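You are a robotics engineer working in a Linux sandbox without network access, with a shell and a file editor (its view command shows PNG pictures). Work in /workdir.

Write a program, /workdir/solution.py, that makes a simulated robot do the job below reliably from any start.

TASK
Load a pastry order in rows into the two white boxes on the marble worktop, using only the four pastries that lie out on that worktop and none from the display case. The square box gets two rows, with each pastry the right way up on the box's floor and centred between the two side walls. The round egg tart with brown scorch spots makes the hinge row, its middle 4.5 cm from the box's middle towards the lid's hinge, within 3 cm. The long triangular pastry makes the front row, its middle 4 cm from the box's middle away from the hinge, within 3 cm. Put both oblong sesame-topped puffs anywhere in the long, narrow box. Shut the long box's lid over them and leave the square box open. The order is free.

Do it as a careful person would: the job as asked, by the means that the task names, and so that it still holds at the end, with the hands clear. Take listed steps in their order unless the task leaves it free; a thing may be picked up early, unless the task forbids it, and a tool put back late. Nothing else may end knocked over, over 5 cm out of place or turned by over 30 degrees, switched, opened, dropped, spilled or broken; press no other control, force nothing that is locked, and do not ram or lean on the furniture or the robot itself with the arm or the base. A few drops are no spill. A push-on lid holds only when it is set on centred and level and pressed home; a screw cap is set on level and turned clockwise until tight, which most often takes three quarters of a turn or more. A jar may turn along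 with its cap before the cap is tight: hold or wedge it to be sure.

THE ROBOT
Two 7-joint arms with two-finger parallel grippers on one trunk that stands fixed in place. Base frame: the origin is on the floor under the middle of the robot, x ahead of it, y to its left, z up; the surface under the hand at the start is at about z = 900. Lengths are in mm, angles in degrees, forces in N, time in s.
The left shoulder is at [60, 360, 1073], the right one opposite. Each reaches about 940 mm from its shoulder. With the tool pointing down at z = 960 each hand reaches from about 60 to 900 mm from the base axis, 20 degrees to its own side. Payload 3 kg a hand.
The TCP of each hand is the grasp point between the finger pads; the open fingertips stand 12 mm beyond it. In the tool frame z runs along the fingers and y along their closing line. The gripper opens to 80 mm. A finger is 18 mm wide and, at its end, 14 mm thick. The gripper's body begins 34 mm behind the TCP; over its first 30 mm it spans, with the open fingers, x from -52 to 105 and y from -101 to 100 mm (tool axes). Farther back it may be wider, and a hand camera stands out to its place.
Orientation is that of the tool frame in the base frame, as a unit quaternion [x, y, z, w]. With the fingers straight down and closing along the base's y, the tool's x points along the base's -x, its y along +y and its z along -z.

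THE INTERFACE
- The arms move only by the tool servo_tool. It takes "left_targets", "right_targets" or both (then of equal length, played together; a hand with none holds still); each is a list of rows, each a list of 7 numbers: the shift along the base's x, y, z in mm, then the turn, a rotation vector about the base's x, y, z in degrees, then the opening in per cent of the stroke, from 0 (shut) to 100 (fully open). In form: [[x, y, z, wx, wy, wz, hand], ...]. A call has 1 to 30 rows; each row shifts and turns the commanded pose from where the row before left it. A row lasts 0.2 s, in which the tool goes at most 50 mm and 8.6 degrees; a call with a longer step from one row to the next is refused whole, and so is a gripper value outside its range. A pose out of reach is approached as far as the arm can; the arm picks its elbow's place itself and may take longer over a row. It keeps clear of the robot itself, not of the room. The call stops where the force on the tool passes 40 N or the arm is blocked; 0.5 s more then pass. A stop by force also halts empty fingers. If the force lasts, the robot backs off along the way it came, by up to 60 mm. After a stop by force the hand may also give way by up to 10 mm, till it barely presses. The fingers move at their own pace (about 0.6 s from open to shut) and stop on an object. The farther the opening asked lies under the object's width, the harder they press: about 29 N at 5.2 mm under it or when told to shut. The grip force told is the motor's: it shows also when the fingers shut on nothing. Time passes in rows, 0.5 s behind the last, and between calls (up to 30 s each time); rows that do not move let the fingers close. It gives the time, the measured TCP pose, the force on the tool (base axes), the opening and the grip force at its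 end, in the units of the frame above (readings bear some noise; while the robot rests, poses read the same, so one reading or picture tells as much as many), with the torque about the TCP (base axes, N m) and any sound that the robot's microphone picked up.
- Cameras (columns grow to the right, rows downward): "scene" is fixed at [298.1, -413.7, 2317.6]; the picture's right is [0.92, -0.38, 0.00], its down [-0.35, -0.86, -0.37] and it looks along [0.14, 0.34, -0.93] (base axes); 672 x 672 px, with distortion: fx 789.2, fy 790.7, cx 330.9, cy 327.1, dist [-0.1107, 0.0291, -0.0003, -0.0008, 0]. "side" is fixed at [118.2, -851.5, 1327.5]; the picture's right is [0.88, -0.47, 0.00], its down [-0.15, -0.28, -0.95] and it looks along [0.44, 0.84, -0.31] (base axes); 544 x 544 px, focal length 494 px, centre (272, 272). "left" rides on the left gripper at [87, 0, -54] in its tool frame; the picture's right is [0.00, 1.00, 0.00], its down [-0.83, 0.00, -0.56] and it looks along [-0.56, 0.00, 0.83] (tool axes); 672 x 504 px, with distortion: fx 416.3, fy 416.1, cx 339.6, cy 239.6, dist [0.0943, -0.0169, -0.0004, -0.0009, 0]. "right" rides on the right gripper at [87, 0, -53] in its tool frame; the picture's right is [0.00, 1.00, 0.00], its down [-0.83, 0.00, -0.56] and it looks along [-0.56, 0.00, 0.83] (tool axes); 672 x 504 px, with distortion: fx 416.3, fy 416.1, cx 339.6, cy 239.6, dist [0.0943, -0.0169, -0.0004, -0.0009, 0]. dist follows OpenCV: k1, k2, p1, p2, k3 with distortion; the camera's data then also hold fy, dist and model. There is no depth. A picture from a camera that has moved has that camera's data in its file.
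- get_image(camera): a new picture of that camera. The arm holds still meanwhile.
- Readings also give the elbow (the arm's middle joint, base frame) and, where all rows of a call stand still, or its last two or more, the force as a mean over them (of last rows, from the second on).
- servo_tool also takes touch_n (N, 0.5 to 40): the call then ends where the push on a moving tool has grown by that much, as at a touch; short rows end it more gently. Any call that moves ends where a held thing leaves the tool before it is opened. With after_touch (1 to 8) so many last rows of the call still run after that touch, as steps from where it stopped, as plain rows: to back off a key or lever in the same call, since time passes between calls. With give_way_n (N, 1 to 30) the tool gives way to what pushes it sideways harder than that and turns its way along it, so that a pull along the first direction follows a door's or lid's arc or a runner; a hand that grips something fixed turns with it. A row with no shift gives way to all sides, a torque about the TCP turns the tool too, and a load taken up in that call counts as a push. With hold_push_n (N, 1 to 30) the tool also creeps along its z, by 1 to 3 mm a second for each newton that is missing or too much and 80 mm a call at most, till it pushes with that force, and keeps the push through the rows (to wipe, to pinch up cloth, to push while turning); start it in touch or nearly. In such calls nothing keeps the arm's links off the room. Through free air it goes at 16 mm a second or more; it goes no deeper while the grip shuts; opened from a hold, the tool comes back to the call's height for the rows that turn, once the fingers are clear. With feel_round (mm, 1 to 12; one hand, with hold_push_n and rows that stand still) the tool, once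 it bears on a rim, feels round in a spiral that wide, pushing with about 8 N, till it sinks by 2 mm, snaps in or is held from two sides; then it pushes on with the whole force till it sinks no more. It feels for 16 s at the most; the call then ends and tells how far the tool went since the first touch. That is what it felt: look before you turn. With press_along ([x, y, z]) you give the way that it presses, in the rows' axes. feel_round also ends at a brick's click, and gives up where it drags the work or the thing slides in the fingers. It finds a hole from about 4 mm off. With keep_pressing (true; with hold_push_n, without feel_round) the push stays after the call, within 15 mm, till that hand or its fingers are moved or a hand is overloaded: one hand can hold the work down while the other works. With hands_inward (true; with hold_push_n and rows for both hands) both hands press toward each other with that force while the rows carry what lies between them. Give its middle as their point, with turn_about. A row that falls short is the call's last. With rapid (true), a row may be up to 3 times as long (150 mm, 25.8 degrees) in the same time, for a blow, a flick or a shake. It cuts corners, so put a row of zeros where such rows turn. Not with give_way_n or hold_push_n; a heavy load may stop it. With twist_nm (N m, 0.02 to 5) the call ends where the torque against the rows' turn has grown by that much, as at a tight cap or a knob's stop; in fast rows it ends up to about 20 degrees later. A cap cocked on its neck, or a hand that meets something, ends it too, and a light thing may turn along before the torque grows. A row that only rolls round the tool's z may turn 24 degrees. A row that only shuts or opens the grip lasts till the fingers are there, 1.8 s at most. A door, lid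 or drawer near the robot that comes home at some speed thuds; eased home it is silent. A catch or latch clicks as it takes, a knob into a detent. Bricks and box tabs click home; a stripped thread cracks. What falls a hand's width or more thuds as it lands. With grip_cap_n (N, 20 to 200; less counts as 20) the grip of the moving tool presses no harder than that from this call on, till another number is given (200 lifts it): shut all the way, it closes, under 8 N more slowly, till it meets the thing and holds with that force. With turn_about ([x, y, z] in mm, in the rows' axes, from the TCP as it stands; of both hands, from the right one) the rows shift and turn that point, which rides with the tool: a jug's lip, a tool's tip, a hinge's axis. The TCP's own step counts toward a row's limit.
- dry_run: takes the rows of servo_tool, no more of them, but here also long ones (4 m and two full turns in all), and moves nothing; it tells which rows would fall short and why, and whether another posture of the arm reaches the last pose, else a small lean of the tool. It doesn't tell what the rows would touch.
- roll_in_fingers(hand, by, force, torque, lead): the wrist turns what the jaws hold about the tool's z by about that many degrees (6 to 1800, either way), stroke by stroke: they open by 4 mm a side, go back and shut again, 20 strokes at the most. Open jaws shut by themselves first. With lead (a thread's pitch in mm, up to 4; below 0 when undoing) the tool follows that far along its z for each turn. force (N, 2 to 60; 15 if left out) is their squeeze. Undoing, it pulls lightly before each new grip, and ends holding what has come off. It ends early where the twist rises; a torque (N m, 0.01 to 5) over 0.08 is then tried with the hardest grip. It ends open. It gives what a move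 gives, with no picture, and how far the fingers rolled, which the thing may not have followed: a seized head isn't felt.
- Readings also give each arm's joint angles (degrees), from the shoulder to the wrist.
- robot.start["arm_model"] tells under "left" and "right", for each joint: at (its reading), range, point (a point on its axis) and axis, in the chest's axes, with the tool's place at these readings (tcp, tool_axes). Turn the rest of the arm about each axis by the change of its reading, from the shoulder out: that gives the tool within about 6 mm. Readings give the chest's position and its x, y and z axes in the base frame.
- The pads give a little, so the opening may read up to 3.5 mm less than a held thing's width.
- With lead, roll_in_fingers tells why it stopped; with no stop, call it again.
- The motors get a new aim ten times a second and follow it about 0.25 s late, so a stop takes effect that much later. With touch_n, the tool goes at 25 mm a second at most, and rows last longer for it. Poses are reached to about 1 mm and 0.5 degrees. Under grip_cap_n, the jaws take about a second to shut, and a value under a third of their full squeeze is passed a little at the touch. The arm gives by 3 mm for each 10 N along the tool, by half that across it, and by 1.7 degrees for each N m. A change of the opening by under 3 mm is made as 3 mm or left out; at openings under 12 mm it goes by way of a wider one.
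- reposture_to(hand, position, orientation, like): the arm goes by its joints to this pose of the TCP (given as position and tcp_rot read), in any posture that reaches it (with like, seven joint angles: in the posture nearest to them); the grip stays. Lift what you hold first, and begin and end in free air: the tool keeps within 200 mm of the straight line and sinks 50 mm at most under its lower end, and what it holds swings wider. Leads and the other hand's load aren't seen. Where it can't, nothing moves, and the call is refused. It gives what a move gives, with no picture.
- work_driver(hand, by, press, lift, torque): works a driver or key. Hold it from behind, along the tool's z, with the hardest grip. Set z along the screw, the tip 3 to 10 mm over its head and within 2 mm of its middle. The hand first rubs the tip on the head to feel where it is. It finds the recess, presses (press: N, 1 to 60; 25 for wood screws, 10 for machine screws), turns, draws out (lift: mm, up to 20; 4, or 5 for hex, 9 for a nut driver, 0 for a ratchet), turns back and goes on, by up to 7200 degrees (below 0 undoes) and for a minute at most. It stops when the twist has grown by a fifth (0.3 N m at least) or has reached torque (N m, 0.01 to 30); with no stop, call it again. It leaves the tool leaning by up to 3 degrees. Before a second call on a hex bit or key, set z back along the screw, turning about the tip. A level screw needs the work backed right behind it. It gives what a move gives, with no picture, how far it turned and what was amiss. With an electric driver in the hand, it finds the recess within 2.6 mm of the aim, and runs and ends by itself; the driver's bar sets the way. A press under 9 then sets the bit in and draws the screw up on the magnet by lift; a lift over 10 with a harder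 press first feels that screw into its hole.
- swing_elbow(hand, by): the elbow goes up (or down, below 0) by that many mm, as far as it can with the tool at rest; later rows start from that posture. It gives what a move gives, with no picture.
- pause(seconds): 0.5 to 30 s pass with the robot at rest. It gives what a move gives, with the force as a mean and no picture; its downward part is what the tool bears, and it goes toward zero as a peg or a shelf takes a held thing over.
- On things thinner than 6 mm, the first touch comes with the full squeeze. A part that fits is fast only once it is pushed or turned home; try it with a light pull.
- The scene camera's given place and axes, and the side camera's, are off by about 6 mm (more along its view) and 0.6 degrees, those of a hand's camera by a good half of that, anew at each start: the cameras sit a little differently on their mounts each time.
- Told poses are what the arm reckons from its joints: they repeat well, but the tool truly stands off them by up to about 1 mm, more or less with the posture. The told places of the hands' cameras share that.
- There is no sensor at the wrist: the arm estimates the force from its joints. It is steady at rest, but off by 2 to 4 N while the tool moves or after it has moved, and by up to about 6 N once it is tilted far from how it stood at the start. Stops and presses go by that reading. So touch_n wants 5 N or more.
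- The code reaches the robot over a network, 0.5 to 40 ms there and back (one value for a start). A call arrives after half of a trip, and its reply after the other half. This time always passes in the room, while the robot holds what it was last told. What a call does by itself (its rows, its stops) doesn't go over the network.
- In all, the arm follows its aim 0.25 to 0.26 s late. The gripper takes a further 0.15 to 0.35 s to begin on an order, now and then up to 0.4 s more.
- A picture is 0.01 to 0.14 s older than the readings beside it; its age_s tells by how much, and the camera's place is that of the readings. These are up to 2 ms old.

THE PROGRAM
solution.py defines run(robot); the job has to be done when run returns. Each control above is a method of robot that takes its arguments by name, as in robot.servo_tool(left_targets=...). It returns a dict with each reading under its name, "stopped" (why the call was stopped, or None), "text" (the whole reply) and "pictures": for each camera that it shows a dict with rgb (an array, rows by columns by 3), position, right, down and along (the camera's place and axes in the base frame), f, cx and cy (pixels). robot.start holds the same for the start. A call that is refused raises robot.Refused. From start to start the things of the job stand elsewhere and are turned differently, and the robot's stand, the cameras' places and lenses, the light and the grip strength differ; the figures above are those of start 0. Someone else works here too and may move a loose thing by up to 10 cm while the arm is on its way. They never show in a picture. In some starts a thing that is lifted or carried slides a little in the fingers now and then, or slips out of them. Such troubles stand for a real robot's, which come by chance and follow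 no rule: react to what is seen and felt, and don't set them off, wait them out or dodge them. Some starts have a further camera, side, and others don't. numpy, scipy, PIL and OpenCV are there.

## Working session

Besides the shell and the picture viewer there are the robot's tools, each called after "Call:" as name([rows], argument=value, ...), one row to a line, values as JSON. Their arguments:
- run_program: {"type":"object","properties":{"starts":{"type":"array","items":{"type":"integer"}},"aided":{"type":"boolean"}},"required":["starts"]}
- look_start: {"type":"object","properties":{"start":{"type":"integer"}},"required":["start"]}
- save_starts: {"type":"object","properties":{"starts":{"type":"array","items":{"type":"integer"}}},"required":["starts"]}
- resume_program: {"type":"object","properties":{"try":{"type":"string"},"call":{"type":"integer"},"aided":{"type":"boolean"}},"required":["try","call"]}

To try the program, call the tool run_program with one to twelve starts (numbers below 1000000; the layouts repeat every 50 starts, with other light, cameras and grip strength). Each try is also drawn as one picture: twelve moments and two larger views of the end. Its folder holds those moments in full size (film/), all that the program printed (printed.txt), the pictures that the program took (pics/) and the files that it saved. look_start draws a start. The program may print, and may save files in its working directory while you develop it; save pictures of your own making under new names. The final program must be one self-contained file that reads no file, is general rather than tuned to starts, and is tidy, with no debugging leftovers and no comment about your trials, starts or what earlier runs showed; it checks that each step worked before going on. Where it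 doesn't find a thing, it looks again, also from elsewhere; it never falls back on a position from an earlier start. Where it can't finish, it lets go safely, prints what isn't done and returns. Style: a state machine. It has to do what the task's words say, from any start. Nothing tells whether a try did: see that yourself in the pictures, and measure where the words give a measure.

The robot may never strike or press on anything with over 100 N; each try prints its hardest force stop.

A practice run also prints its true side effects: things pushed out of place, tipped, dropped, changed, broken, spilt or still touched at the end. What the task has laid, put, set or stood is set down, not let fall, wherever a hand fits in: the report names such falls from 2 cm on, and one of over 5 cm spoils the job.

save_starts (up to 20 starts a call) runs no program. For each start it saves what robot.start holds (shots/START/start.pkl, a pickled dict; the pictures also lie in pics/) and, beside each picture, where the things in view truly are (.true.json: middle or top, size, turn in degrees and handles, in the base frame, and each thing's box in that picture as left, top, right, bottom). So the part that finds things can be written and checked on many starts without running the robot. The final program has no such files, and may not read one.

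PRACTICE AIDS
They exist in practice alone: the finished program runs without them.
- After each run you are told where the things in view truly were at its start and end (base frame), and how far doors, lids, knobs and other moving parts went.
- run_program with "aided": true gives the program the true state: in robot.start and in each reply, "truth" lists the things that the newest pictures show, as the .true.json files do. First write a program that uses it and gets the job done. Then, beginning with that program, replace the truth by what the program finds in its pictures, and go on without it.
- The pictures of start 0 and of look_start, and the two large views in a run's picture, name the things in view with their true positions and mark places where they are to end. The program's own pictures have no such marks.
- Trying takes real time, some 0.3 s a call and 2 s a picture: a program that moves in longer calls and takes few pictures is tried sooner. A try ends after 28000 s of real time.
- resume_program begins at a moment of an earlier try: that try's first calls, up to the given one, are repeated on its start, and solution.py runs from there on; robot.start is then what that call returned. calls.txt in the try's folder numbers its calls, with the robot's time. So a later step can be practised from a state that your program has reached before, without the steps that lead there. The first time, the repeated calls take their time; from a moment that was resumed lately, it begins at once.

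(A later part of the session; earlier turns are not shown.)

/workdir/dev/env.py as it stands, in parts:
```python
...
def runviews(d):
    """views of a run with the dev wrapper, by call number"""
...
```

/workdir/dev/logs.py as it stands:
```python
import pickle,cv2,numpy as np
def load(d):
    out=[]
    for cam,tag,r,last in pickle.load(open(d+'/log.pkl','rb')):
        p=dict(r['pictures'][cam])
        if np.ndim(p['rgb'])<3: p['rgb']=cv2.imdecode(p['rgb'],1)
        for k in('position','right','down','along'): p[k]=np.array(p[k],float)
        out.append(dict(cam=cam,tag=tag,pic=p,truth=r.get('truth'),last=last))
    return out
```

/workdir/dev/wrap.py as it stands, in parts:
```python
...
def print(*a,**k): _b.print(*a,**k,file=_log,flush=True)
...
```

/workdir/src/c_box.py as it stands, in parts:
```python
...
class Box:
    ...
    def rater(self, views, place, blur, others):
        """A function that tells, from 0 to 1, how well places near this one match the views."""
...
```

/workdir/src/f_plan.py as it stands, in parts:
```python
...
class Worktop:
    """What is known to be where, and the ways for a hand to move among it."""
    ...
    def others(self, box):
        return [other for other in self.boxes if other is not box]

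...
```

```bash
cd /workdir && cat src/g_job.py; ls dev; cat dev/mk; cat dev/sub.py; cat dev/env.py
```

```text
def plan_stroke(arms, box, tips, slack, alongs, obstacles):
    """An arm and the poses in which its fingertips, side by side along the hinge, pass points in a box's frame."""
    options = []
    for arm, along, turn, lean in itertools.product(arms, alongs, (90, -90), (0, -15, 15, 30)):
        first = arm.wound(np.r_[box.at(along, 0), box.place[2] + turn, lean * turn / 90, 0])
        poses = np.array([np.r_[tip, first[3:]] for tip in placed(np.add(tips, [along, 0, 0]), box.place)])
        cost = tightness((arm.clearance(poses, STROKE_GAP, obstacles) + slack).min()) + abs(along) / 20 + abs(lean) / 10
        options.append((cost + arm.winding(first) ** 2 + norm(first[:3] - arm.shoulder) / 500, arm, poses))
    cost, arm, poses = min(options, key=lambda option: option[0])
    if cost == np.inf:
        raise Trouble(f"no room for a hand at the {box.name}")
    return arm, poses


def plan_shutting(top, arms):
    """The stroke that sweeps the long box's lid down from behind."""
    box = top.long
    sweep = [(box.lid, 16, 45), (box.lid, 16, 0)] + [(angle, 1.5, 0) for angle in np.linspace(box.lid, 0, 11)]
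    tips = [box.hinge + np.array([0, -LID_LEVER, off]) @ spin((1, 0, 0), angle) + [0, 8, 10 + rise] for angle, off, rise in sweep]
    return plan_stroke(arms, box, tips, [-4] * (len(tips) - 2) + [8, 8], (0, -25, 25, -55, 55), top.obstacles(box))


def plan_drawing(top, arms):
    """The stroke that draws the square box forward by the inside of its front wall."""
    tips = [(0, y - top.square.half_depth, z) for y, z in ((20, 110), (20, 50), (11 - DRAW, 50), (20 - DRAW, 50))]
    return plan_stroke(arms, top.square, tips, [0, 0, 12, 12], (0,), top.obstacles())


# ---------------------------------------------------------------- the job

ORDER = (SESAME, SESAME, TRIANGLE, TART)
ROWS = {TART: 45.0, TRIANGLE: -42.0}
LID_LEVER, LID_SHUT, DRAW, STROKE_GAP = 88.0, 4, 33.0, 34.0
EASY, AWKWARD = 16, 24


class State(Enum):
    SURVEY = auto()
    MEASURE = auto()
    CHOOSE = auto()
    MAKE_ROOM = auto()
    APPROACH = auto()
    GRIP = auto()
    SLIDE = auto()
    CARRY = auto()
    SET_DOWN = auto()
    PUT_BACK = auto()
    RELEASE = auto()
    LOCATE = auto()
    SHUT = auto()
    CHECK = auto()
    RECOVER = auto()
    FINISH = auto()
    END = auto()


PATIENCE = {State.SURVEY: 5, State.CHOOSE: 40, State.CHECK: 4, State.RECOVER: 8}


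class Job:
    """The state machine. Each state is a method that does one step, checks it and names the next state."""

    def __init__(self, robot):
        self.robot, self.top = robot, Worktop()
        self.arms = [Arm(robot, hand) for hand in HANDS]
        self.views, self.trail, self.visits = [], [], Counter()
        self.move = self.load = self.failed = None
        self.box_in_doubt = False

    def run(self):
        state = State.SURVEY
        while state is not State.END:
            self.visits[state] += 1
            if self.visits[state] > PATIENCE.get(state, math.inf):
                state = State.FINISH
            try:
                state = getattr(self, state.name.lower())()
            except (Trouble, ValueError, self.robot.Refused) as trouble:
                print(f"{state.name}: {trouble}")
                self.failed, state = state, State.END if state is State.FINISH else State.RECOVER

    # ------------------------------------------------------------ moving

    def park(self, arm):
        if norm(arm.aim - arm.lookout(45)) > 20:
            if self.top.pastries:
                self.travel(arm, arm.lookout(45), alone=False)
            else:
                arm.swing(arm.lookout(45))

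    def travel(self, arm, goal, alone=True):
        for other in self.arms:
            if alone and other is not arm:
                self.park(other)
        arm.swing(*between(self.top.route(arm, arm.aim, goal, self.top.obstacles()), 150, 90)[1:])

    def carrying_stops(self):
        """The poses at which a lifted pastry is looked at on its way; one comes just short of each box wall."""
        move = self.move
        start, goal = way_out(move.pick.pose)[2], way_out(move.put.pose, move.boxed)[2]
        way = between(self.top.route(move.pick.arm, start, goal, self.top.obstacles(move.pastry), self.load), 170, 90)
        stops = [shifted(move.pick.pose, 16 * UP), start]
        for leg in zip(way, way[1:]):
            poses = between(leg, 8, 90)
            near = np.any([box.covers(poses[:, :3], 55) for box in self.top.boxes], axis=0)
            stops += [pose for pose in poses[:-1][near[1:] > near[:-1]] if norm(pose - leg[0]) > 30] + [leg[1]]
        return stops

    def bring(self, pose):
        """Take the held pastry to a pose: exactly straight when low, and by the joints in free air."""
        arm = self.move.pick.arm
        if min(arm.aim[2], pose[2]) < TABLE + 65:
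            arm.go(pose, GENTLE * 1.5)
        else:
            arm.swing(pose)

    def stroke(self, arm, poses, touch):
        """Pass the fingertips through poses, easing into the last, and rise. Tells whether nothing stopped them."""
        self.travel(arm, poses[0])
        arm.jaws(STROKE_GAP)
        stopped = any(arm.follow(pose, speed, touch) for pose, speed in zip(poses[1:], [GENTLE] * (len(poses) - 2) + [8]))
        arm.go(shifted(arm.aim, 50 * UP), BRISK)
        return not stopped

    def withdraw(self):
        """Set down what is held right where the hand is, and take both hands up out of the way."""
        if self.load:
            arm, self.load = self.move.pick.arm, None
            with suppress(self.robot.Refused):
                arm.lower(at_height(arm.aim, self.move.pick.pose[2] + FLOOR), GENTLE)
                arm.jaws(self.move.grip.release)
            self.move.pastry.expect(np.r_[arm.tcp[:2], self.move.pastry.place[2]])
        for arm in self.arms:
            with suppress(Trouble, self.robot.Refused):
                if arm.tcp[2] < TABLE + 65:
                    arm.jaws(min(arm.asked + 10, OPEN))
                    arm.follow(way_out(arm.aim)[2], GENTLE, 2 * TOUCH)
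                self.park(arm)

    def setback(self, state):
        """Note that the move failed, so that the next plan prefers another hold."""
        self.move.pastry.failures[self.move.pick.arm, self.move.pick.hold] += 1
        return state

    # ------------------------------------------------------------ looking

    def inspect(self, points, distances, views, lowest=TABLE):
        arm, pose = self.top.viewpoint(self.arms, points, distances, views, lowest)
        self.travel(arm, pose)
        arm.jaws(OPEN)
        return arm.look()

    def go_round(self, box, distances, lowest=TABLE):
        views = []
        for _ in range(3):
            views.append(self.inspect(placed(box.wire(0, 15)[0], box.place), distances, views, lowest))
        return views

    def measure_box(self, box, distances, lowest=TABLE):
        """Update a box's place from new views all round it. Gives the views."""
        views = self.go_round(box, distances, lowest)
        place, rating = box.fit(views, box.place, self.top.others(box))
        if rating < 0.35:
            place, rating = box.search(views, box.place - 250, box.place + 250, self.top.others(box))
        if rating < 0.25:
            raise Trouble(f"the {box.name} is not in sight")
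        self.top.move_box(box, place)
        return views

    def confirm_box(self, box, view):
        """Refine a box's place from one close view. Tells whether it stands about where it was thought to."""
        place, rating = box.fit([view], box.place, self.top.others(box), blurs=(2.0, 0.8), pull=0.003)
        if rating > 0.24:
            self.top.move_box(box, place)
        return rating > 0.24

    def sight(self, pastry, view, within, least=0.35):
        """Update the pastry's place from a view. Tells whether it was there to be seen."""
        others = [p.place for p in self.top.pastries if p is not pastry]
        fits = [(*s.fit(pastry.shape, pastry.place, within), s.weight) for s in silhouettes(view, self.top.boxes)]
        fits = [fit for fit in fits if fit[1] > least and all(math.dist(fit[0][:2], other[:2]) > 30 for other in others)]
        if fits:
            place, _, weight = max(fits, key=lambda fit: fit[1])
            pastry.see(place, weight)
        return bool(fits)

    def take_stock(self):
        """Find the pastries and the clutter in the views; what lies under the shut lid stays as it is."""
        covered = [p for p in self.top.pastries if self.lid_is_shut() and p.shape is SESAME]
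        self.top.pastries = covered + find_pastries(self.views, self.top.boxes, ORDER[len(covered):])
        self.top.chart(self.views)

    def holds_well(self, view):
        return self.load.track(view, self.top) and self.load.steady

    # ------------------------------------------------------------ progress

    def box_for(self, pastry):
        return self.top.long if pastry.shape is SESAME else self.top.square

    def inside(self, pastry):
        return self.box_for(pastry).covers(pastry.foot, -15)

    def packed(self, pastry, within=None):
        if pastry.shape is SESAME:
            return self.inside(pastry)
        off = math.dist(pastry.place[:2], self.top.square.at(0, ROWS[pastry.shape])[:2])
        return off < (within or (18 if pastry.shape is TART else 11))

    def lid_is_shut(self):
        return self.top.long.lid <= LID_SHUT

    def plan(self, pastries):
        """The next move for any of some pastries of one kind, or None."""
        planners, moves = [Planner(self.top, self.arms, pastry) for pastry in pastries], []
        for planner in planners:
            if self.inside(planner.pastry) and (nudge := planner.nudge(self.top.square.at(0, ROWS[planner.shape]))):
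                return nudge
        for way in (Planner.direct, Planner.staging):
            if all(move.cost > EASY for move in moves):
                moves += filter(None, map(way, planners))
        return min(moves, key=lambda move: move.cost, default=None)

    def room_would_help(self, pastries):
        """Whether the square box can be drawn forward, and that makes an awkward or impossible move easier."""
        box, place, cost = self.top.square, self.top.square.place, self.move.cost if self.move else np.inf
        if not pastries or cost < AWKWARD or self.visits[State.MAKE_ROOM]:
            return False
        around = self.top.obstacles(box)
        around = around[~box.covers(around, 1)]
        self.top.move_box(box, box.forward(DRAW))
        move = not box.covers(around, 8).any() and self.top.supports(box.place, 60) and self.plan(pastries)
        self.top.move_box(box, place)
        return bool(move) and move.cost < cost - 6

    # ------------------------------------------------------------ states

    def survey(self):
        """Look over the whole worktop from high up with both hands' cameras."""
        views, turn = {}, 7 * (self.visits[State.SURVEY] - 1)
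        for arm in self.arms:
            self.park(arm)
            arm.jaws(OPEN)
        for arm in self.arms:
            views[arm] = arm.pan([arm.lookout(angle + turn) for angle in (-35, -5, 25, 55, 80 - turn)])
            if not arm.mount.any():
                arm.mount[0] = camera_shift(views[arm][:3])
        places = np.array([p.place[:2] for p in find_pastries(sum(views.values(), []), (), ORDER) + self.top.pastries])
        if len(places) == 0:
            raise Trouble("no pastry in sight")
        for arm in self.arms:
            poses = [arm.lookout(angle + turn, from_behind=True) for angle in (-35, -10, 15, 40, 65)]
            views[arm] += arm.pan([pose for pose in poses if norm(places - pose[:2]).min() < 300])
            arm.mount[1] += camera_turn(views[arm])
        self.views = sum(views.values(), [])
        for i, box in enumerate(self.top.boxes[:1 if self.lid_is_shut() else 2]):
            place, _ = box.search(self.views, places.min(0) - 250, places.max(0) + 350, self.top.boxes[:i])
            if place is None:
                raise Trouble(f"the {box.name} is not in sight")
            box.place = place
        self.take_stock()
        return State.MEASURE

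    def measure(self):
        """Take a closer look at the open boxes, and count the pastries."""
        for box in self.top.boxes[:1 if self.lid_is_shut() else 2]:
            self.views += self.measure_box(box, (300, 380), lowest=TABLE + 250)
        self.take_stock()
        return State.CHOOSE if len(self.top.pastries) == len(ORDER) or self.visits[State.SURVEY] > 2 else State.SURVEY

    def choose(self):
        """Plan the next step: the puffs, the lid over them, the front row, and then the hinge row."""
        puffs = sum(pastry.shape is SESAME and self.packed(pastry) for pastry in self.top.pastries)
        if puffs == ORDER.count(SESAME) and not self.lid_is_shut() and self.visits[State.SHUT] < 3:
            return State.SHUT
        for shape in dict.fromkeys(ORDER):
            pastries = [p for p in self.top.pastries if p.shape is shape and not self.packed(p) and sum(p.failures.values()) < 8]
            self.move = self.plan(pastries)
            if self.room_would_help(pastries):
                return State.MAKE_ROOM
            if self.move:
                return State.APPROACH
        return State.CHECK

    def make_room(self):
        """Draw the square box forward a little, so that its lid overhangs less of what is behind it."""
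        box = self.top.square
        if self.stroke(*plan_drawing(self.top, self.arms), TOUCH + 3):
            self.top.move_box(box, box.forward(DRAW))
        self.measure_box(box, (260, 320))
        return State.CHOOSE

    def approach(self):
        """Come down over the pastry in stages, each time looking whether it is where the hand is going."""
        move, arm, stage = self.move, self.move.pick.arm, 2
        planner = Planner(self.top, self.arms, move.pastry)
        self.travel(arm, way_out(move.pick.pose)[stage])
        arm.jaws(move.grip.wide)
        for _ in range(8):
            before = move.pick.pose
            seen = self.sight(move.pastry, arm.look(), *((110, 0.35) if stage == 2 else (20, 0.22)))
            pick = seen and planner.pick(arm, move.grip, move.pick.hold, near=before)
            if not pick or norm(pick.pose - before) > (25 if stage == 2 else 8):
                arm.go(way_out(before)[2], BRISK)
                return self.setback(State.CHOOSE if seen else State.LOCATE)
            move.pick = pick
            stage -= norm(pick.pose - before) < 3 * stage
            arm.go(way_out(pick.pose)[max(stage, 1)], BRISK)
            if stage == 0:
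                return State.GRIP if move.grip.means is Means.LIFT else State.SLIDE
        raise Trouble(f"the {move.pastry.shape.name} does not stay in one place")

    def grip(self):
        """Centre the pastry between the fingers, take hold of it and note how it looks there."""
        move, arm, pastry = self.move, self.move.pick.arm, self.move.pastry
        if not arm.lower(move.pick.pose, GENTLE):
            return self.setback(State.RELEASE)
        arm.jaws(move.grip.snug)
        seated = arm.wedge(move.grip.holding + pastry.oversize)
        if not seated or arm.pinch() < 0.6:
            pastry.oversize = np.clip(pastry.oversize + (-2 if seated else 1), -6, 3)
            return self.setback(State.RELEASE)
        across = heading(arm.pose[3] + 90)
        foot = np.r_[pastry.place[:2], floor_at(pastry.place, self.top.boxes)]
        self.load = Load(pastry.shape, foot + across * ((arm.tcp - foot) @ across), pastry.place[2], arm.look())
        self.trail = []
        return State.CARRY

    def slide(self):
        """Push the pastry along, or draw it with the fingertips resting lightly on its top."""
        move, arm = self.move, self.move.pick.arm
        if move.grip.means is Means.DRAG:
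            touch, ready = 2 * TOUCH, arm.lower(shifted(move.pick.pose, 11 * UP), GENTLE) and arm.bear_down(2.5, 18)
        else:
            touch, ready = TOUCH, arm.lower(move.pick.pose, GENTLE)
        if not ready or not arm.lower(at_height(move.put.pose, arm.aim[2]), GENTLE, touch):
            return self.setback(State.RELEASE)
        move.pastry.expect(move.put.place)
        arm.go(shifted(arm.aim, -move.grip.run_up(move.put.place)), GENTLE)
        return State.RELEASE

    def carry(self):
        """Lift the pastry and take it to over its new place, seeing on the way that it comes along."""
        move, arm = self.move, self.move.pick.arm
        for pose in self.carrying_stops():
            if self.trail and not self.holds_well(arm.look()):
                return State.PUT_BACK
            move.pastry.expect(move.place_under((arm.aim + pose) / 2))
            self.bring(pose)
            self.trail.append(pose)
        return State.SET_DOWN

    def set_down(self):
        """Lower the pastry in two stages, allowing for where the box stands and how the fingers hold it now."""
        move, arm, box = self.move, self.move.pick.arm, self.box_for(self.move.pastry)
        move.pastry.expect(move.put.place)
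        for rise in (30, 0):
            view = arm.look()
            if not self.holds_well(view):
                return State.PUT_BACK
            # One close view may show too little of a box; it is doubted only until it has been measured anew.
            moved = rise and move.boxed and not self.confirm_box(box, view) and not move.pastry.failures
            pose = self.load.pose_for(move.pastry.place, floor_at(move.put.place, self.top.boxes), move.put.pose)
            arm.go(at_height(pose, arm.aim[2]), GENTLE)
            if moved or not arm.lower(shifted(pose, rise * UP), GENTLE):
                self.box_in_doubt = move.boxed
                return State.PUT_BACK
        return State.RELEASE

    def put_back(self):
        """Take a pastry that cannot go on back the way it came, till there is room to set it down."""
        move, arm = self.move, self.move.pick.arm
        planner = Planner(self.top, self.arms, move.pastry)
        while arm.pinch() > 0.33:
            pose = planner.landing(move, arm.aim) if self.trail else move.pick.pose
            if pose is not None and not (self.box_in_doubt and self.trail):
                move.pastry.expect(move.place_under(pose))
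                arm.lower(shifted(pose, 3 * UP), GENTLE / 2)
                break
            move.pastry.expect(move.place_under((arm.aim + self.trail[-1]) / 2))
            self.bring(self.trail.pop())
        return self.setback(State.RELEASE)

    def release(self):
        """Open the fingers and rise clear of the pastry."""
        move, arm = self.move, self.move.pick.arm
        arm.jaws(move.grip.release)
        self.load = None
        if arm.tcp[2] < TABLE + 65:
            for pose in way_out(arm.aim, self.inside(move.pastry))[1:]:
                arm.go(pose, BRISK)
        return State.LOCATE

    def locate(self):
        """See where the pastry lies now, from up to three sides, and whether its box has stayed put."""
        pastry, box, views = self.move.pastry, self.box_for(self.move.pastry), []
        if self.box_in_doubt:
            self.box_in_doubt = False
            self.measure_box(box, (260, 320))
        for distances in ((200, 260), (300, 380), (300, 380)):
            views.append(self.inspect(pastry.skin, distances, views))
            if self.inside(pastry) and len(views) == 1 and not self.confirm_box(box, views[0]):
                self.measure_box(box, (260, 320))
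            if self.sight(pastry, views[-1], 130):
                return State.CHOOSE
        return State.SURVEY

    def shut(self):
        """Sweep the long box's lid down with the fingertips, and see how far it went."""
        box = self.top.long
        if self.visits[State.SHUT] == 1:
            self.measure_box(box, (220, 280))
        self.stroke(*plan_shutting(self.top, self.arms), TOUCH + 3 * self.visits[State.SHUT])
        angle = box.lid_angle(self.go_round(box, (220, 280)))
        box.lid = box.lid if angle is None else angle
        return State.CHOOSE

    def check(self):
        """Measure both rows in the square box once more."""
        rows = [p for p in self.top.pastries if p.shape in ROWS and self.packed(p)]
        views = self.measure_box(self.top.square, (260, 320))
        for pastry in rows:
            clearest = sorted(views, key=lambda view: self.top.hides(pastry.skin, view.eye).mean())
            if not any(self.sight(pastry, view, 60) for view in clearest):
                return State.SURVEY
        return State.FINISH if all(map(self.packed, rows)) else State.CHOOSE

    def recover(self):
        """After a fault, put back what is held, clear the hands and look at everything afresh."""
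        if self.load and self.failed is not State.PUT_BACK:
            return State.PUT_BACK
        self.withdraw()
        return State.SURVEY

    def finish(self):
        self.withdraw()
        undone = Counter(ORDER) - Counter(p.shape for p in self.top.pastries if self.packed(p, within=28))
        for shape, count in undone.items():
            print(f"Not done: {count} {shape.name} not in its place.")
        if not self.lid_is_shut():
            print("Not done: the long box's lid is not shut.")
        return State.END


def run(robot):
    Job(robot).run()
cam.py
env.py
g1.py
g2.py
g3.py
g4.py
g5.py
g6.py
kin.py
layouts.py
lg
lint.py
list.py
logs.py
m1.png
m2.png
mk
mkroutes.py
mont.py
ortho.py
pad.py
plans.py
quiet.py
rep.py
rq.py
see.py
sub.py
t_align.py
t_chart.py
t_confirm.py
t_route.py
t_sight.py
t_track.py
topview.py
tune.py
tune2.py
wrap.py
x1.py
x10.py
x2.py
x3.py
x4.py
x5.py
x6.py
x7.py
x8.py
x9.py
xf.py
xlib.py
#!/bin/sh
# usage: dev/mk ["python overrides"]  -> solution.py with dev wrapper ; dev/mk final -> clean
cd /workdir
if [ "$1" = final ]; then cat src/*.py > solution.py; else cat src/*.py dev/wrap.py > solution.py; printf 'QUICK=USE_TRUTH=False\nEXTRA_LOOKS=()\n%s\n' "$1" >> solution.py; fi
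python dev/lint.py; cd /tmp && python -c "exec(open('/workdir/solution.py').read())" && echo built
def sub(f,a,b):
    f='/workdir/'+f
    s=open(f).read();assert s.count(a)==1,(f,s.count(a),a);open(f,'w').write(s.replace(a,b,1))
def cut(f,a,b,new):
    s=open('/workdir/'+f).read();i=s.index(a);j=s.index(b,i);open('/workdir/'+f,'w').write(s[:i]+new+s[j:])
import sys,glob,time;sys.path.insert(0,'/workdir/dev')
for f in sorted(glob.glob('/workdir/src/*.py')): exec(compile(open(f).read(),f,'exec'))
from logs import load;from layouts import start,truth;from mont import mont
np.set_printoptions(precision=2,suppress=True,linewidth=170)
cv2.setNumThreads(1)
def mkview(l,mount):
    h=l['cam'];la=l['last']
    v=View(l['pic'],np.array(la[h+'_position']),Rotation.from_quat(la[h+'_tcp_rot']).as_matrix(),la[h+'_finger_gap'],mount);v.tag=l['tag'];v.hand=h;v.truth=l['truth'];return v
def views(d,cal=True):
    M={h:np.zeros(3) for h in HANDS}
    V=[mkview(l,M[l['cam']]) for l in load(d) if l['cam'] in HANDS]
    for h in HANDS:
        W=[v for v in V if v.hand==h and v.gap>78][:3]
        if W and cal: M[h][:]=calibrate(W)[0]
    return V
def tplace(s,name): return [np.array(t['centre'][:2]+[t['yaw']]) for t in truth(s) if t['name']==name]
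DIRS={int(d.split('start')[1]):d for d in sorted(glob.glob('/workdir/data/01[23]*'))}
def show(v,gamma=0.8): return np.ascontiguousarray((255*(v.rgb[:,:,::-1]/255)**gamma).astype(np.uint8))
NAMES={SESAME:'sesame pork puff',TART:'portuguese egg tart',TRIANGLE:'curry puff'}
class Fake:
    def __init__(s,n): s.start=start(n)
def world(s):
    w=Worktop();w.square.place=tplace(s,'four-tart box')[0];w.long.place=tplace(s,'long puff box')[0]
    w.pastries=[Pastry(k,p) for k,n in NAMES.items() for p in tplace(s,n)]
    a=wrap(tplace(s,'curry puff')[0][2]+90,180);w.find_wall=lambda v:(a,(w.feet@heading(a)).min()+520);w.chart([])
    for p in tplace(s,'tongs'): w.clutter=np.vstack([w.clutter,placed(np.array([(x,y,z) for x in range(-135,136,10) for y in(-22,0,22) for z in(15,30)],float),p)])
    r=Fake(s);return w,[Arm(r,h) for h in HANDS]
import pickle
def runviews(d):
    """views of a run with the dev wrapper, by call number"""
    d=d if '/' in d else '/workdir/runs/'+d
    L=pickle.load(open(d+'/views.pkl','rb'));F=sorted((f for f in glob.glob(d+'/pics/*.png') if '/000_' not in f),key=lambda f:int(f.split('/')[-1].split('_')[0]))
    out={}
    if len(F)!=len(L): print('pics',len(F),'views',len(L))
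    for l,f in zip(L,F):
        out[l['n']]=Lazy(l,f)
    return out
class Lazy:
    def __init__(s,l,f): s.l=l;s.f=f;s.tag=l['tag'];s.truth=l['truth'];s.tcp=l['tcp'];s.n=l['n']
    def __call__(s):
        l=s.l;v=View(dict(l['pic'],rgb=np.ascontiguousarray(cv2.imread(s.f)[:,:,::-1])),l['tcp'],l['axes'],l['gap'],l['mount'] if l['mount'].ndim>1 else np.array([l['mount'],0*UP]));v.truth=l['truth'];v.tag=l['tag'];v.hand=l['hand'];v.n=l['n'];return v
def overlay(v):
    im=show(v);cv2.drawContours(im,outlines(v.baked),-1,(0,255,0),1);cv2.drawContours(im,cv2.findContours(v.free,cv2.RETR_LIST,1)[0],-1,(255,0,0),1);return im
```

```bash
cd /workdir && cat dev/wrap.py dev/rep.py dev/lg dev/see.py; ls runs | tail -30; df -h /workdir | tail -1
```

```text
# ================= dev wrapper
import builtins as _b,pickle as _pk,time as _t,traceback as _tb,sys as _sys
np.set_printoptions(precision=1,suppress=True,linewidth=200)
_log=open('out.txt','w')
def print(*a,**k): _b.print(*a,**k,file=_log,flush=True)
_D=dict(state='',views=[],truth=None,job=None,t=0)
_N={SESAME:'sesame pork puff',TART:'portuguese egg tart',TRIANGLE:'curry puff','square box':'four-tart box','long box':'long puff box'}
def _true(key,near):
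    T=[t for t in (_D['truth'] or []) if t['name']==_N[key]]
    if not T: return None
    t=min(T,key=lambda t:math.dist(t.get('centre',t.get('top'))[:2],near[:2]))
    c=t.get('centre',t.get('top'));return np.array([c[0],c[1],t['yaw'],c[2],t.get('tilt',0)],float)
def _err(key,place):
    t=_true(key,place)
    if t is None: return '?'
    e=place-t[:3];e[2]=0 if key is TART else wrap(e[2],180 if key is SESAME else 360);return f'err {e} z {t[3]:.0f} tilt {t[4]:.0f}'
def _patch(cls,name):
    old=getattr(cls,name)
    def deco(f):
        setattr(cls,name,lambda self,*a,**k:f(old,self,*a,**k))
    return deco
@_patch(Arm,'look')
def _(old,self):
    r=self.robot.get_image(camera=self.hand);p=r['pictures'][self.hand];_D['truth']=r.get('truth')
    q={k:v for k,v in p.items() if k!='rgb'}
    _D['views'].append(dict(n=_D['n'],hand=self.hand,pic=q,tcp=self.tcp,axes=self.axes,gap=self.gap,mount=self.mount,truth=_D['truth'],tag=_D['state']))
    return View(p,self.tcp,self.axes,self.gap,self.mount)
@_patch(Arm,'note')
def _(old,self,reply):
    old(self,reply);self.reply=reply;_D['t']=reply['time_s']
    if reply.get('stopped'): print('    STOP',reply['stopped'][:90])
    if 'ound:' in reply.get('text','') or 'thud' in reply.get('text',''): print('    SOUND',[l for l in reply['text'].split('\n') if 'ound' in l or 'thud' in l])
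@_patch(Arm,'follow')
def _(old,self,goal,*a,**k):
    r=old(self,goal,*a,**k);e=self.pose-goal
    print(f"    >{_D['n']} {self.hand[0]} {np.round(goal).astype(int).tolist()} off {norm(e[:3]):.1f} {norm(e[3:]):.1f} el {norm(self.chain(self.solve(self.pose[None])[0])[2][0,3]-self.reply[self.hand+'_elbow']):.0f} F {np.array(self.reply[self.hand+'_ft_force'])} gap {self.gap} sq {self.squeeze}")
    if EXTRA_LOOKS and _D['state'] in EXTRA_LOOKS and _D['truth'] is not None and a[0]<60:
        self.look();print('      truth',[(t['name'][:6],t.get('centre'),t.get('yaw',t.get('now')),t.get('tilt')) for t in _D['truth'] if 'centre' in t and math.dist(t['centre'][:2],self.tcp[:2])<110])
    return r
@_patch(Arm,'swing')
def _(old,self,*poses):
    t=_D['t'];old(self,*poses);e=self.pose-poses[-1]
    if _D['state'] not in('survey','measure'): print(f"    ~{_D['n']} {self.hand[0]} {np.round(poses[-1]).astype(int).tolist()} n {len(poses)} top {max(p[2] for p in poses):.0f} off {norm(e[:3]):.1f} {norm(e[3:]):.1f} {_D['t']-t:.0f}s gap {self.gap} sq {self.squeeze}")
@_patch(Job,'survey')
def _(old,self):
    if not QUICK or self.top.pastries: return old(self)
    T=self.robot.start['truth'];_D['truth']=T
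    for b in self.top.boxes: b.place=_true(b.name,[0,0])[:3]
    for arm in self.arms:
        V=arm.pan([arm.lookout(a) for a in(-15,15,45)]);arm.mount[0]=camera_shift(V);arm.mount[1]=camera_turn(V)
    self.top.pastries=[Pastry(k,np.array([*t['centre'][:2],t['yaw']],float)) for k in(SESAME,TART,TRIANGLE) for t in T if t['name']==_N[k]]
    w=self.top;a=wrap(w.pastries[-1].place[2]+90,180);w.find_wall=lambda v:(a,(w.feet@heading(a)).min()+560);w.chart([]);del w.find_wall;return State.CHOOSE
@_patch(Job,'sight')
def _(old,self,pastry,view,*a,**k):
    r=old(self,pastry,view,*a,**k)
    rt=max([s.rate(pastry.shape,np.r_[pastry.place[:2],TABLE][None],spin(UP,pastry.place[2])[None])[0] for s in silhouettes(view,self.top.boxes) if len(s.rays)]+[0])
    print(f"  sight #{_D['n']}",pastry.shape.name[:3],r,f'{rt:.2f}',pastry.place,_err(pastry.shape,pastry.place))
    t=_true(pastry.shape,pastry.place)
    if USE_TRUTH and t is not None and math.dist(t[:2],pastry.place[:2])<40:
        pastry.place=np.r_[t[:2],pastry.place[2]+(0 if pastry.shape is TART else wrap(t[2]-pastry.place[2],pastry.shape.symmetry))];r=True
    return r
@_patch(Load,'track')
def _(old,self,view,*a,**k):
    r=old(self,view,*a,**k);c=view.tcp+view.axes@(self.origin+self.axes@(self.shape.size[2]/2*UP));A=view.axes@self.axes
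    print(f"  track #{_D['n']}",r,f"{_D['climb']:.2f} z {c[2]:.0f} tilt {np.degrees(np.arccos(min(1,A[2,2]))):.0f}",_err(self.shape,np.r_[c[:2],bearing(A[:,0])]))
    return r
@_patch(Job,'measure_box')
def _(old,self,box,*a,**k):
    b=box.place.copy();r=old(self,box,*a,**k)
    print(f"  box #{_D['n']}",box.name,f"{_D['climb']:.2f}",box.place,'lid',box.lid,'changed',box.place-b,_err(box.name,box.place),[t['now'] for t in _D['truth'] or [] if t['name']==_N[box.name]+' lid']);return r
_climb=climb
def climb(*a):
    r=_climb(*a);_D['climb']=r[1];_D['best']=r[0];return r
@_patch(Job,'confirm_box')
def _(old,self,box,view):
    b=box.place.copy();r=old(self,box,view);print(f"  in_place #{_D['n']}",r,f"{_D['climb']:.2f}",_D['best']-b,_err(box.name,box.place));return r
@_patch(Box,'lid_angle')
def _(old,self,views):
    r=old(self,views);print(f"  lid #{_D['n']}",r,[t['now'] for t in _D['truth'] or [] if t['name']==_N[self.name]+' lid'],_err(self.name,self.place));return r
@_patch(Arm,'wedge')
def _(old,self,z):
    r=old(self,z);print(f"    sink #{_D['n']}",r,self.tcp[2],self.gap,self.squeeze);return r
@_patch(Arm,'pinch')
def _(old,self):
    r=old(self);print(f"  pinch {r:.2f} gap",self.gap);return r
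def _state(name):
    @_patch(Job,name)
    def _(old,self):
        _D['state']=name;t0=_t.process_time();print(name.upper(),f"call {_D['n']} t={_D['t']:.0f}")
        r=old(self)
        if name=='choose' and r is State.APPROACH:
            m=self.move;print('  move',m.pastry.shape.name,'boxed' if m.boxed else m.grip.means.name,m.pick.arm.hand,m.pick.hold,f'cost {m.pick.cost:.1f} {m.put.cost:.1f}',m.pastry.place,'->',m.put.place,f'cpu {_t.process_time()-t0:.0f}')
        if name in('survey','measure'): print('  found',[(p.shape.name[:3],p.place.round().tolist()) for p in self.top.pastries],[b.place for b in self.top.boxes],len(self.top.clutter),[(a.mount[0],np.degrees(a.mount[1])) for a in self.arms],f'cpu {_t.process_time()-t0:.0f}')
        return r
for _s in State:
    if hasattr(Job,_s.name.lower()): _state(_s.name.lower())
class _Count:
    def __init__(s,r): s._r=r;s.start=r.start;s.Refused=r.Refused;_D['n']=0
    def __getattr__(s,n):
        def f(**k):
            _D['n']+=1
            try: return getattr(s._r,n)(**k)
            except s.Refused: _D['n']-=REFUSED_UNCOUNTED;raise
        return f
REFUSED_UNCOUNTED=0
_run=run
def run(robot):
    try: _run(_Count(robot))
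    except Exception: print(_tb.format_exc());_b.print('EXCEPTION')
    finally:
        print('END calls',_D['n'],'t',_D['t'],'cpu',_t.process_time(),'MB',__import__('resource').getrusage(0).ru_maxrss//1000);_pk.dump(_D['views'],open('views.pkl','wb'))
"""short report of runs: python dev/rep.py 020"""
import sys,glob,re
for d in sorted(glob.glob(f'/workdir/runs/{sys.argv[1]}*'),key=lambda d:int(d.split('start')[1])):
    L=open(d+'/out.txt').read().split('\n');o=[]
    for l in L:
        w=l.split()
        if not w: continue
        if w[0] in('SURVEY','PUT_BACK','RECOVER','MAKE_ROOM','SHUT','CHECK'): o.append(w[0]+'@'+w[2])
        elif w[0]=='move': m=re.search(r'move (...).*? (boxed|LIFT|PUSH|DRAG) (.)\w+ (\(.*?\)) cost (\S+) (\S+)',l);o.append(f"{m[1]}{'' if m[2]=='boxed' else m[2]}:{m[3]}{m[4].replace(' ','')}c{float(m[5])+float(m[6]):.0f}")
        elif w[0] in('sight','track','in_place','sink') and w[2]=='False': o.append('!'+w[0]+w[1])
        elif w[0]=='lid': o.append('lid'+w[2]+w[3])
        elif w[0]=='STOP' and 'left the' not in l and 'held' not in l: o.append('stop')
        elif w[0]=='SOUND': o.append('thud')
        elif w[0].endswith(':') or w[0] in('Not','Traceback'): o.append('<'+l[:110]+'>')
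        elif w[0]=='END': o.append(f't{float(w[4]):.0f} cpu{float(w[6]):.0f} '+''.join(w[8:9]))
    print(d.split('/')[-1],' '.join(o))
#!/bin/sh
# dev/lg RUN from to : log lines between call numbers
python3 - "$@" <<'P'
import sys,re
d,a,b=sys.argv[1],int(sys.argv[2]),int(sys.argv[3]);n=0
for l in open(f'/workdir/runs/{d}/out.txt'):
    m=re.search(r'(?:call |[#>~])(\d+)',l)
    if m: n=int(m[1])
    if a<=n<=b and not(len(sys.argv)>4 and l.startswith('    ')): print(re.sub(' +',' ',l.rstrip())[:170])
P
"""python dev/see.py RUN n n-1 ...   (n-k: k-th view before the one at or before call n)"""
exec(open('/workdir/dev/env.py').read())
ims=[];lab=[]
for a in sys.argv[1:]:
    if 'start' in a: V=runviews(a);K=list(V);continue
    n,*k=map(int,a.split('-'));n=K[max(i for i,m in enumerate(K) if m<=n)-sum(k)]
    ims.append(overlay(V[n]()));lab.append(str(n))
mont(ims,'/tmp/m.png',3 if len(ims) in(3,5,6) else 4,0.6 if len(ims) in(3,5,6) else 0.5,lab)
022_start4
023_start11
023_start7
024_start0
024_start10
024_start15
024_start36
024_start4
024_start8
025_start4
026_start0
026_start10
026_start15
026_start19
026_start36
026_start8
027_start11
027_start7
028_start15
029_start2
029_start25
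029_start35
029_start36
029_start4
029_start9
030_start4
031_start18
031_start2
031_start25
031_start35
/dev/vda        252G  4.3G   77G   6% /
```

```bash
cd /workdir && export OMP_NUM_THREADS=1 OPENBLAS_NUM_THREADS=1 && cat > dev/t_lid.py <<'E'
exec(open('/workdir/dev/env.py').read())
import re
for d in sorted(sum((glob.glob(f'/workdir/runs/{a}*') for a in sys.argv[1:]),[])):
    try: V=runviews(d)
    except Exception: continue
    K=list(V);w=Worktop();places={}
    for l in open(d+'/out.txt'):
        m=re.match(r'  box #(\d+) (\w+) box \S+ \[(.*?)\] lid (\S+) .*(\[[^\[]*\])$',l.strip('\n'))
        if not m: continue
        n=int(m[1]);box=getattr(w,m[2]);box.place=np.array(m[3].split(),float)
        if any(b.place is None for b in w.boxes): others=[]
        else: others=w.others(box)
        i=max(i for i,k in enumerate(K) if k<=n);vs=[V[k]() for k in K[i-2:i+1]]
        lid0=box.lid;R=[];t=time.time()
        for box.lid in range(60,121,2): R.append(box.rater(vs,box.place,2.0,others)(box.place[None])[0])
        box.lid=lid0;R=np.array(R)
        print(d.split('/')[-1],n,m[2],'true',m[5],'best',60+2*R.argmax(),f'{R.max():.2f} at nominal {R[(lid0-60)//2]:.2f} median {np.median(R):.2f} {time.time()-t:.1f}s')
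E
python dev/t_lid.py 031 029
```

```text
029_start2 79 square true [115.0] best 114 0.52 at nominal 0.52 median 0.41 0.3s
029_start2 102 long true [98.0] best 98 0.49 at nominal 0.49 median 0.25 0.3s
029_start35 72 square true [115.0] best 116 0.54 at nominal 0.52 median 0.40 0.3s
029_start35 94 long true [98.0] best 98 0.48 at nominal 0.48 median 0.29 0.3s
029_start36 77 square true [115.0] best 116 0.51 at nominal 0.49 median 0.38 0.3s
029_start36 91 long true [98.0] best 98 0.57 at nominal 0.57 median 0.36 0.3s
029_start36 292 long true [98.0] best 98 0.54 at nominal 0.54 median 0.36 0.3s
029_start36 527 square true [115.0] best 116 0.52 at nominal 0.52 median 0.47 0.3s
029_start4 75 square true [115.0] best 114 0.51 at nominal 0.51 median 0.36 0.3s
029_start4 88 long true [98.0] best 98 0.50 at nominal 0.50 median 0.35 0.3s
029_start4 299 long true [98.0] best 98 0.45 at nominal 0.45 median 0.38 0.3s
029_start4 455 square true [115.0] best 116 0.51 at nominal 0.49 median 0.37 0.3s
029_start4 647 square true [115.0] best 114 0.45 at nominal 0.45 median 0.41 0.3s
029_start9 75 square true [115.0] best 116 0.56 at nominal 0.55 median 0.40 0.3s
029_start9 99 long true [98.0] best 98 0.53 at nominal 0.53 median 0.35 0.3s
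029_start9 247 long true [98.0] best 98 0.42 at nominal 0.42 median 0.30 0.3s
029_start9 694 square true [115.0] best 118 0.52 at nominal 0.52 median 0.50 0.3s
031_start18 74 square true [115.0] best 116 0.45 at nominal 0.44 median 0.34 0.3s
031_start18 86 long true [98.0] best 98 0.53 at nominal 0.53 median 0.32 0.3s
031_start18 242 long true [97.1] best 98 0.49 at nominal 0.49 median 0.37 0.3s
031_start18 402 square true [115.0] best 114 0.44 at nominal 0.44 median 0.40 0.3s
031_start18 518 square true [115.0] best 114 0.38 at nominal 0.38 median 0.32 0.3s
031_start2 78 square true [115.0] best 116 0.51 at nominal 0.50 median 0.38 0.3s
031_start2 100 long true [98.0] best 98 0.51 at nominal 0.51 median 0.26 0.3s
031_start2 331 square true [115.0] best 118 0.48 at nominal 0.48 median 0.44 0.3s
031_start2 512 long true [112.9] best 114 0.55 at nominal 0.45 median 0.40 0.3s
031_start2 652 square true [115.0] best 116 0.46 at nominal 0.46 median 0.45 0.3s
031_start25 77 square true [115.0] best 114 0.53 at nominal 0.53 median 0.37 0.3s
031_start25 100 long true [98.0] best 98 0.53 at nominal 0.53 median 0.33 0.3s
031_start25 314 long true [98.0] best 98 0.49 at nominal 0.49 median 0.35 0.3s
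031_start25 505 square true [115.0] best 116 0.51 at nominal 0.51 median 0.48 0.3s
031_start35 72 square true [115.0] best 114 0.52 at nominal 0.52 median 0.38 0.2s
031_start35 94 long true [98.0] best 98 0.48 at nominal 0.48 median 0.27 0.3s
031_start35 245 long true [98.0] best 98 0.49 at nominal 0.49 median 0.26 0.3s
031_start35 461 square true [115.0] best 120 0.54 at nominal 0.53 median 0.50 0.3s
```

```bash
cd /workdir && ls runs/031_start2 shots/2 shots/2/pics; dev/lg 031_start2 100 340 | cut -c1-150 | grep -v '^ *>' | head -90
```

```text
runs/031_start2:
calls.txt
film
film.png
out.txt
pics
printed.txt
solution.py
views.pkl

shots/2:
pics
start.pkl

shots/2/pics:
000_left.json
000_left.png
000_left.true.json
000_right.json
000_right.png
000_right.true.json
000_scene.json
000_scene.png
000_scene.true.json
000_side.json
000_side.png
000_side.true.json
 box #100 long box 0.55 [706.4 51.5 119.8] lid 98 changed [-0.9 0. -0.1] err [-0.6 0.5 -0.2] z 901 tilt 0 [98.0]
 found [('egg', [644.0, 504.0, -0.0]), ('ses', [487.0, 172.0, 141.0]), ('tri', [477.0, 438.0, 272.0]), ('ses', [554.0, -131.0, 131.0])] [array([663.9,
CHOOSE call 100 t=154
 move sesame puff boxed left (-13, 0) cost 0.2 7.9 [ 554.4 -130.8 130.9] -> [724.8 19.4 209.8] cpu 12
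APPROACH call 100 t=154
 ~106 r [350, -650, 1360, -45, 13, 0] n 5 top 1360 off 1.4 0.1 28s gap 79.9 sq 0.1
 ~113 l [549, -124, 989, -49, -13, 0] n 6 top 1298 off 0.7 0.1 11s gap 79.9 sq 0.1
 sight #116 ses True 0.95 [ 555. -131.5 128.4] err [ 1. -0.5 0.4] z 919 tilt 0
 sight #118 ses True 1.21 [ 555.4 -132.1 127.9] err [ 1.4 -1.1 -0.1] z 919 tilt 0
GRIP call 119 t=198
 sink #138 True 919.0 42.8 2.3
 pinch 2.30 gap 42.8
CARRY call 143 t=219
 track #145 True 0.95 z 937 tilt 1 err [ 1.1 -1.4 1.7] z 937 tilt 0
 track #147 True 0.93 z 990 tilt 1 err [ 0.5 -2.6 0.5] z 990 tilt 0
 ~149 l [605, -70, 1100, -85, -13, 0] n 1 top 1100 off 0.5 0.1 3s gap 42.8 sq 1.7
 track #150 True 0.83 z 1101 tilt 1 err [-0.7 -1.8 0.9] z 1101 tilt 0
 ~152 l [632, -43, 1100, -93, -13, 0] n 1 top 1100 off 0.8 0.3 2s gap 42.8 sq 2.6
 track #153 True 0.83 z 1101 tilt 1 err [-0.8 -2.1 1.5] z 1101 tilt 0
 ~155 l [715, 40, 1100, -117, -13, 0] n 1 top 1100 off 0.9 0.2 3s gap 42.8 sq 2.2
 track #156 True 0.87 z 1101 tilt 1 err [-1.4 -1.5 1.1] z 1101 tilt 0
 ~158 l [770, 40, 1005, -117, -13, 0] n 1 top 1005 off 0.6 0.2 3s gap 42.8 sq 2.0
 track #159 True 0.86 z 1006 tilt 1 err [-2.3 -0.6 0.9] z 1006 tilt 0
 ~161 l [725, 19, 1015, -150, -13, 0] n 1 top 1015 off 0.5 0.2 3s gap 42.8 sq 1.7
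SET_DOWN call 161 t=237
 track #162 True 0.80 z 1016 tilt 1 err [-2.7 1. 0.5] z 1016 tilt 0
 in_place #162 True 0.55 [0. 0. 0.1] err [-0.6 0.5 -0.1] z 901 tilt 0
 track #165 True 0.82 z 961 tilt 1 err [-1.7 0. 1.7] z 961 tilt 0
RELEASE call 167 t=244
LOCATE call 171 t=249
 ~173 l [712, 12, 1092, -150, 25, 0] n 1 top 1092 off 0.2 0.1 3s gap 51.7 sq 0.0
 in_place #176 True 0.61 [ 0.4 -0.2 -0.2] err [-0.2 0.2 -0.3] z 901 tilt 0
 sight #176 ses True 0.92 [726.1 20. 209.1] err [-0.9 1. 0.1] z 923 tilt 0
CHOOSE call 176 t=254
 move triangular pastry boxed left (-5, 0) cost 1.2 6.7 [477.5 437.5 271.9] -> [662.3 360.4 184.4] cpu 5
APPROACH call 176 t=254
 ~183 l [477, 444, 984, -88, -5, 0] n 6 top 1170 off 0.9 0.2 14s gap 79.9 sq 0.0
 sight #184 tri True 0.75 [478.6 437.1 271.3] err [-0.4 0.1 -0.7] z 918 tilt 0
 sight #186 tri True 0.85 [478.7 436.7 271.6] err [-0.3 -0.3 -0.4] z 918 tilt 0
GRIP call 187 t=270
 sink #206 True 913.3 66.3 3.9
 pinch 3.60 gap 66.3
CARRY call 211 t=292
 track #213 True 0.94 z 935 tilt 1 err [-3.1 1.7 1.7] z 935 tilt 0
 track #215 True 0.88 z 990 tilt 1 err [-3.3 1.9 1.7] z 989 tilt 0
 ~217 l [507, 431, 987, -74, -5, 0] n 1 top 987 off 0.1 0.2 3s gap 66.3 sq 3.7
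 track #218 True 0.86 z 992 tilt 0 err [-3.5 1.1 1.6] z 992 tilt 0
 ~220 l [572, 402, 995, -42, -5, 0] n 1 top 995 off 0.3 0.3 3s gap 66.3 sq 3.2
 track #221 True 0.82 z 1000 tilt 1 err [-3.4 -1.2 1.6] z 1000 tilt 0
 ~223 l [665, 361, 1006, 4, -5, 0] n 1 top 1006 off 0.4 0.2 4s gap 66.3 sq 3.5
SET_DOWN call 223 t=304
 track #224 True 0.77 z 1012 tilt 1 err [-1. -3. 0.9] z 1011 tilt 0
 in_place #224 True 0.42 [-0.2 0.3 -0.5] err [-0.2 -0.2 -0.2] z 901 tilt 0
 track #227 True 0.83 z 957 tilt 1 err [-1. -2.9 1.3] z 956 tilt 0
RELEASE call 229 t=311
LOCATE call 233 t=316
 ~235 l [646, 376, 1031, 0, 5, 0] n 1 top 1031 off 0.6 0.3 2s gap 77.2 sq 0.1
 in_place #238 True 0.48 [-1. -0.4 0.7] err [-1.2 -0.6 0.6] z 901 tilt 0
 sight #238 tri True 0.79 [664.2 361.1 361.8] err [ 1.2 0.1 -0.2] z 922 tilt 0
CHOOSE call 238 t=321
 move triangular pastry PUSH left (-9, 0) cost 2.5 3.2 [664.2 361.1 361.8] -> [659.5 381.2 364.6] cpu 5
APPROACH call 238 t=321
 ~241 l [666, 314, 996, -88, -9, 0] n 2 top 1013 off 0.5 0.2 10s gap 79.9 sq 0.0
 sight #244 tri True 0.49 [664.8 362.2 361.8] err [ 1.8 1.2 -0.2] z 922 tilt 0
 sight #246 tri True 0.34 [664.8 362.2 361.8] err [ 1.8 1.2 -0.2] z 922 tilt 0
SLIDE call 247 t=335
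RELEASE call 250 t=339
LOCATE call 252 t=342
 ~254 l [661, 342, 1029, -90, 25, 0] n 1 top 1029 off 0.5 0.0 3s gap 33.7 sq 0.1
 in_place #257 True 0.55 [ 1.3 0. -0.2] err [ 0.1 -0.6 0.4] z 901 tilt 0
 sight #257 tri True 0.83 [661.2 379.1 364.6] err [ 0.2 0.1 -0.4] z 922 tilt 0
CHOOSE call 257 t=347
 move egg tart boxed left (-13, 0) cost 0.1 4.6 [643.7 503.5 -0.2] -> [667.5 294.5 274.4] cpu 7
APPROACH call 257 t=347
 ~260 l [641, 512, 990, -75, -13, 0] n 2 top 1010 off 0.2 0.2 10s gap 79.9 sq 0.1
 sight #261 egg True 0.99 [644. 503. -0.2] err [0. 1. 0.] z 915 tilt 0
 sight #263 egg True 0.90 [644.1 502.9 -0.2] err [0.1 0.9 0. ] z 915 tilt 0
GRIP call 264 t=360
 sink #282 True 920.9 66.0 1.7
 pinch 1.78 gap 65.6
CARRY call 287 t=381
 track #289 True 0.96 z 932 tilt 0 err [-0.2 1.5 0. ] z 931 tilt 0
 track #291 True 0.92 z 985 tilt 0 err [0.2 1.4 0. ] z 984 tilt 0
 ~293 l [655, 403, 1001, -88, -13, 0] n 1 top 1001 off 0.5 0.1 3s gap 65.6 sq 1.7
 track #294 True 0.93 z 996 tilt 0 err [-0.4 0.5 0. ] z 996 tilt 0
 ~296 l [668, 294, 1013, -101, -13, 0] n 1 top 1013 off 0.6 0.1 2s gap 65.6 sq 1.9
SET_DOWN call 296 t=389
 track #297 True 0.93 z 1008 tilt 0 err [-0.1 1.1 0. ] z 1008 tilt 0
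 in_place #297 True 0.41 [0.5 0.8 0.2] err [0.6 0.2 0.6] z 901 tilt 0
 track #300 True 0.94 z 953 tilt 0 err [-0.2 1.2 0. ] z 953 tilt 0
```

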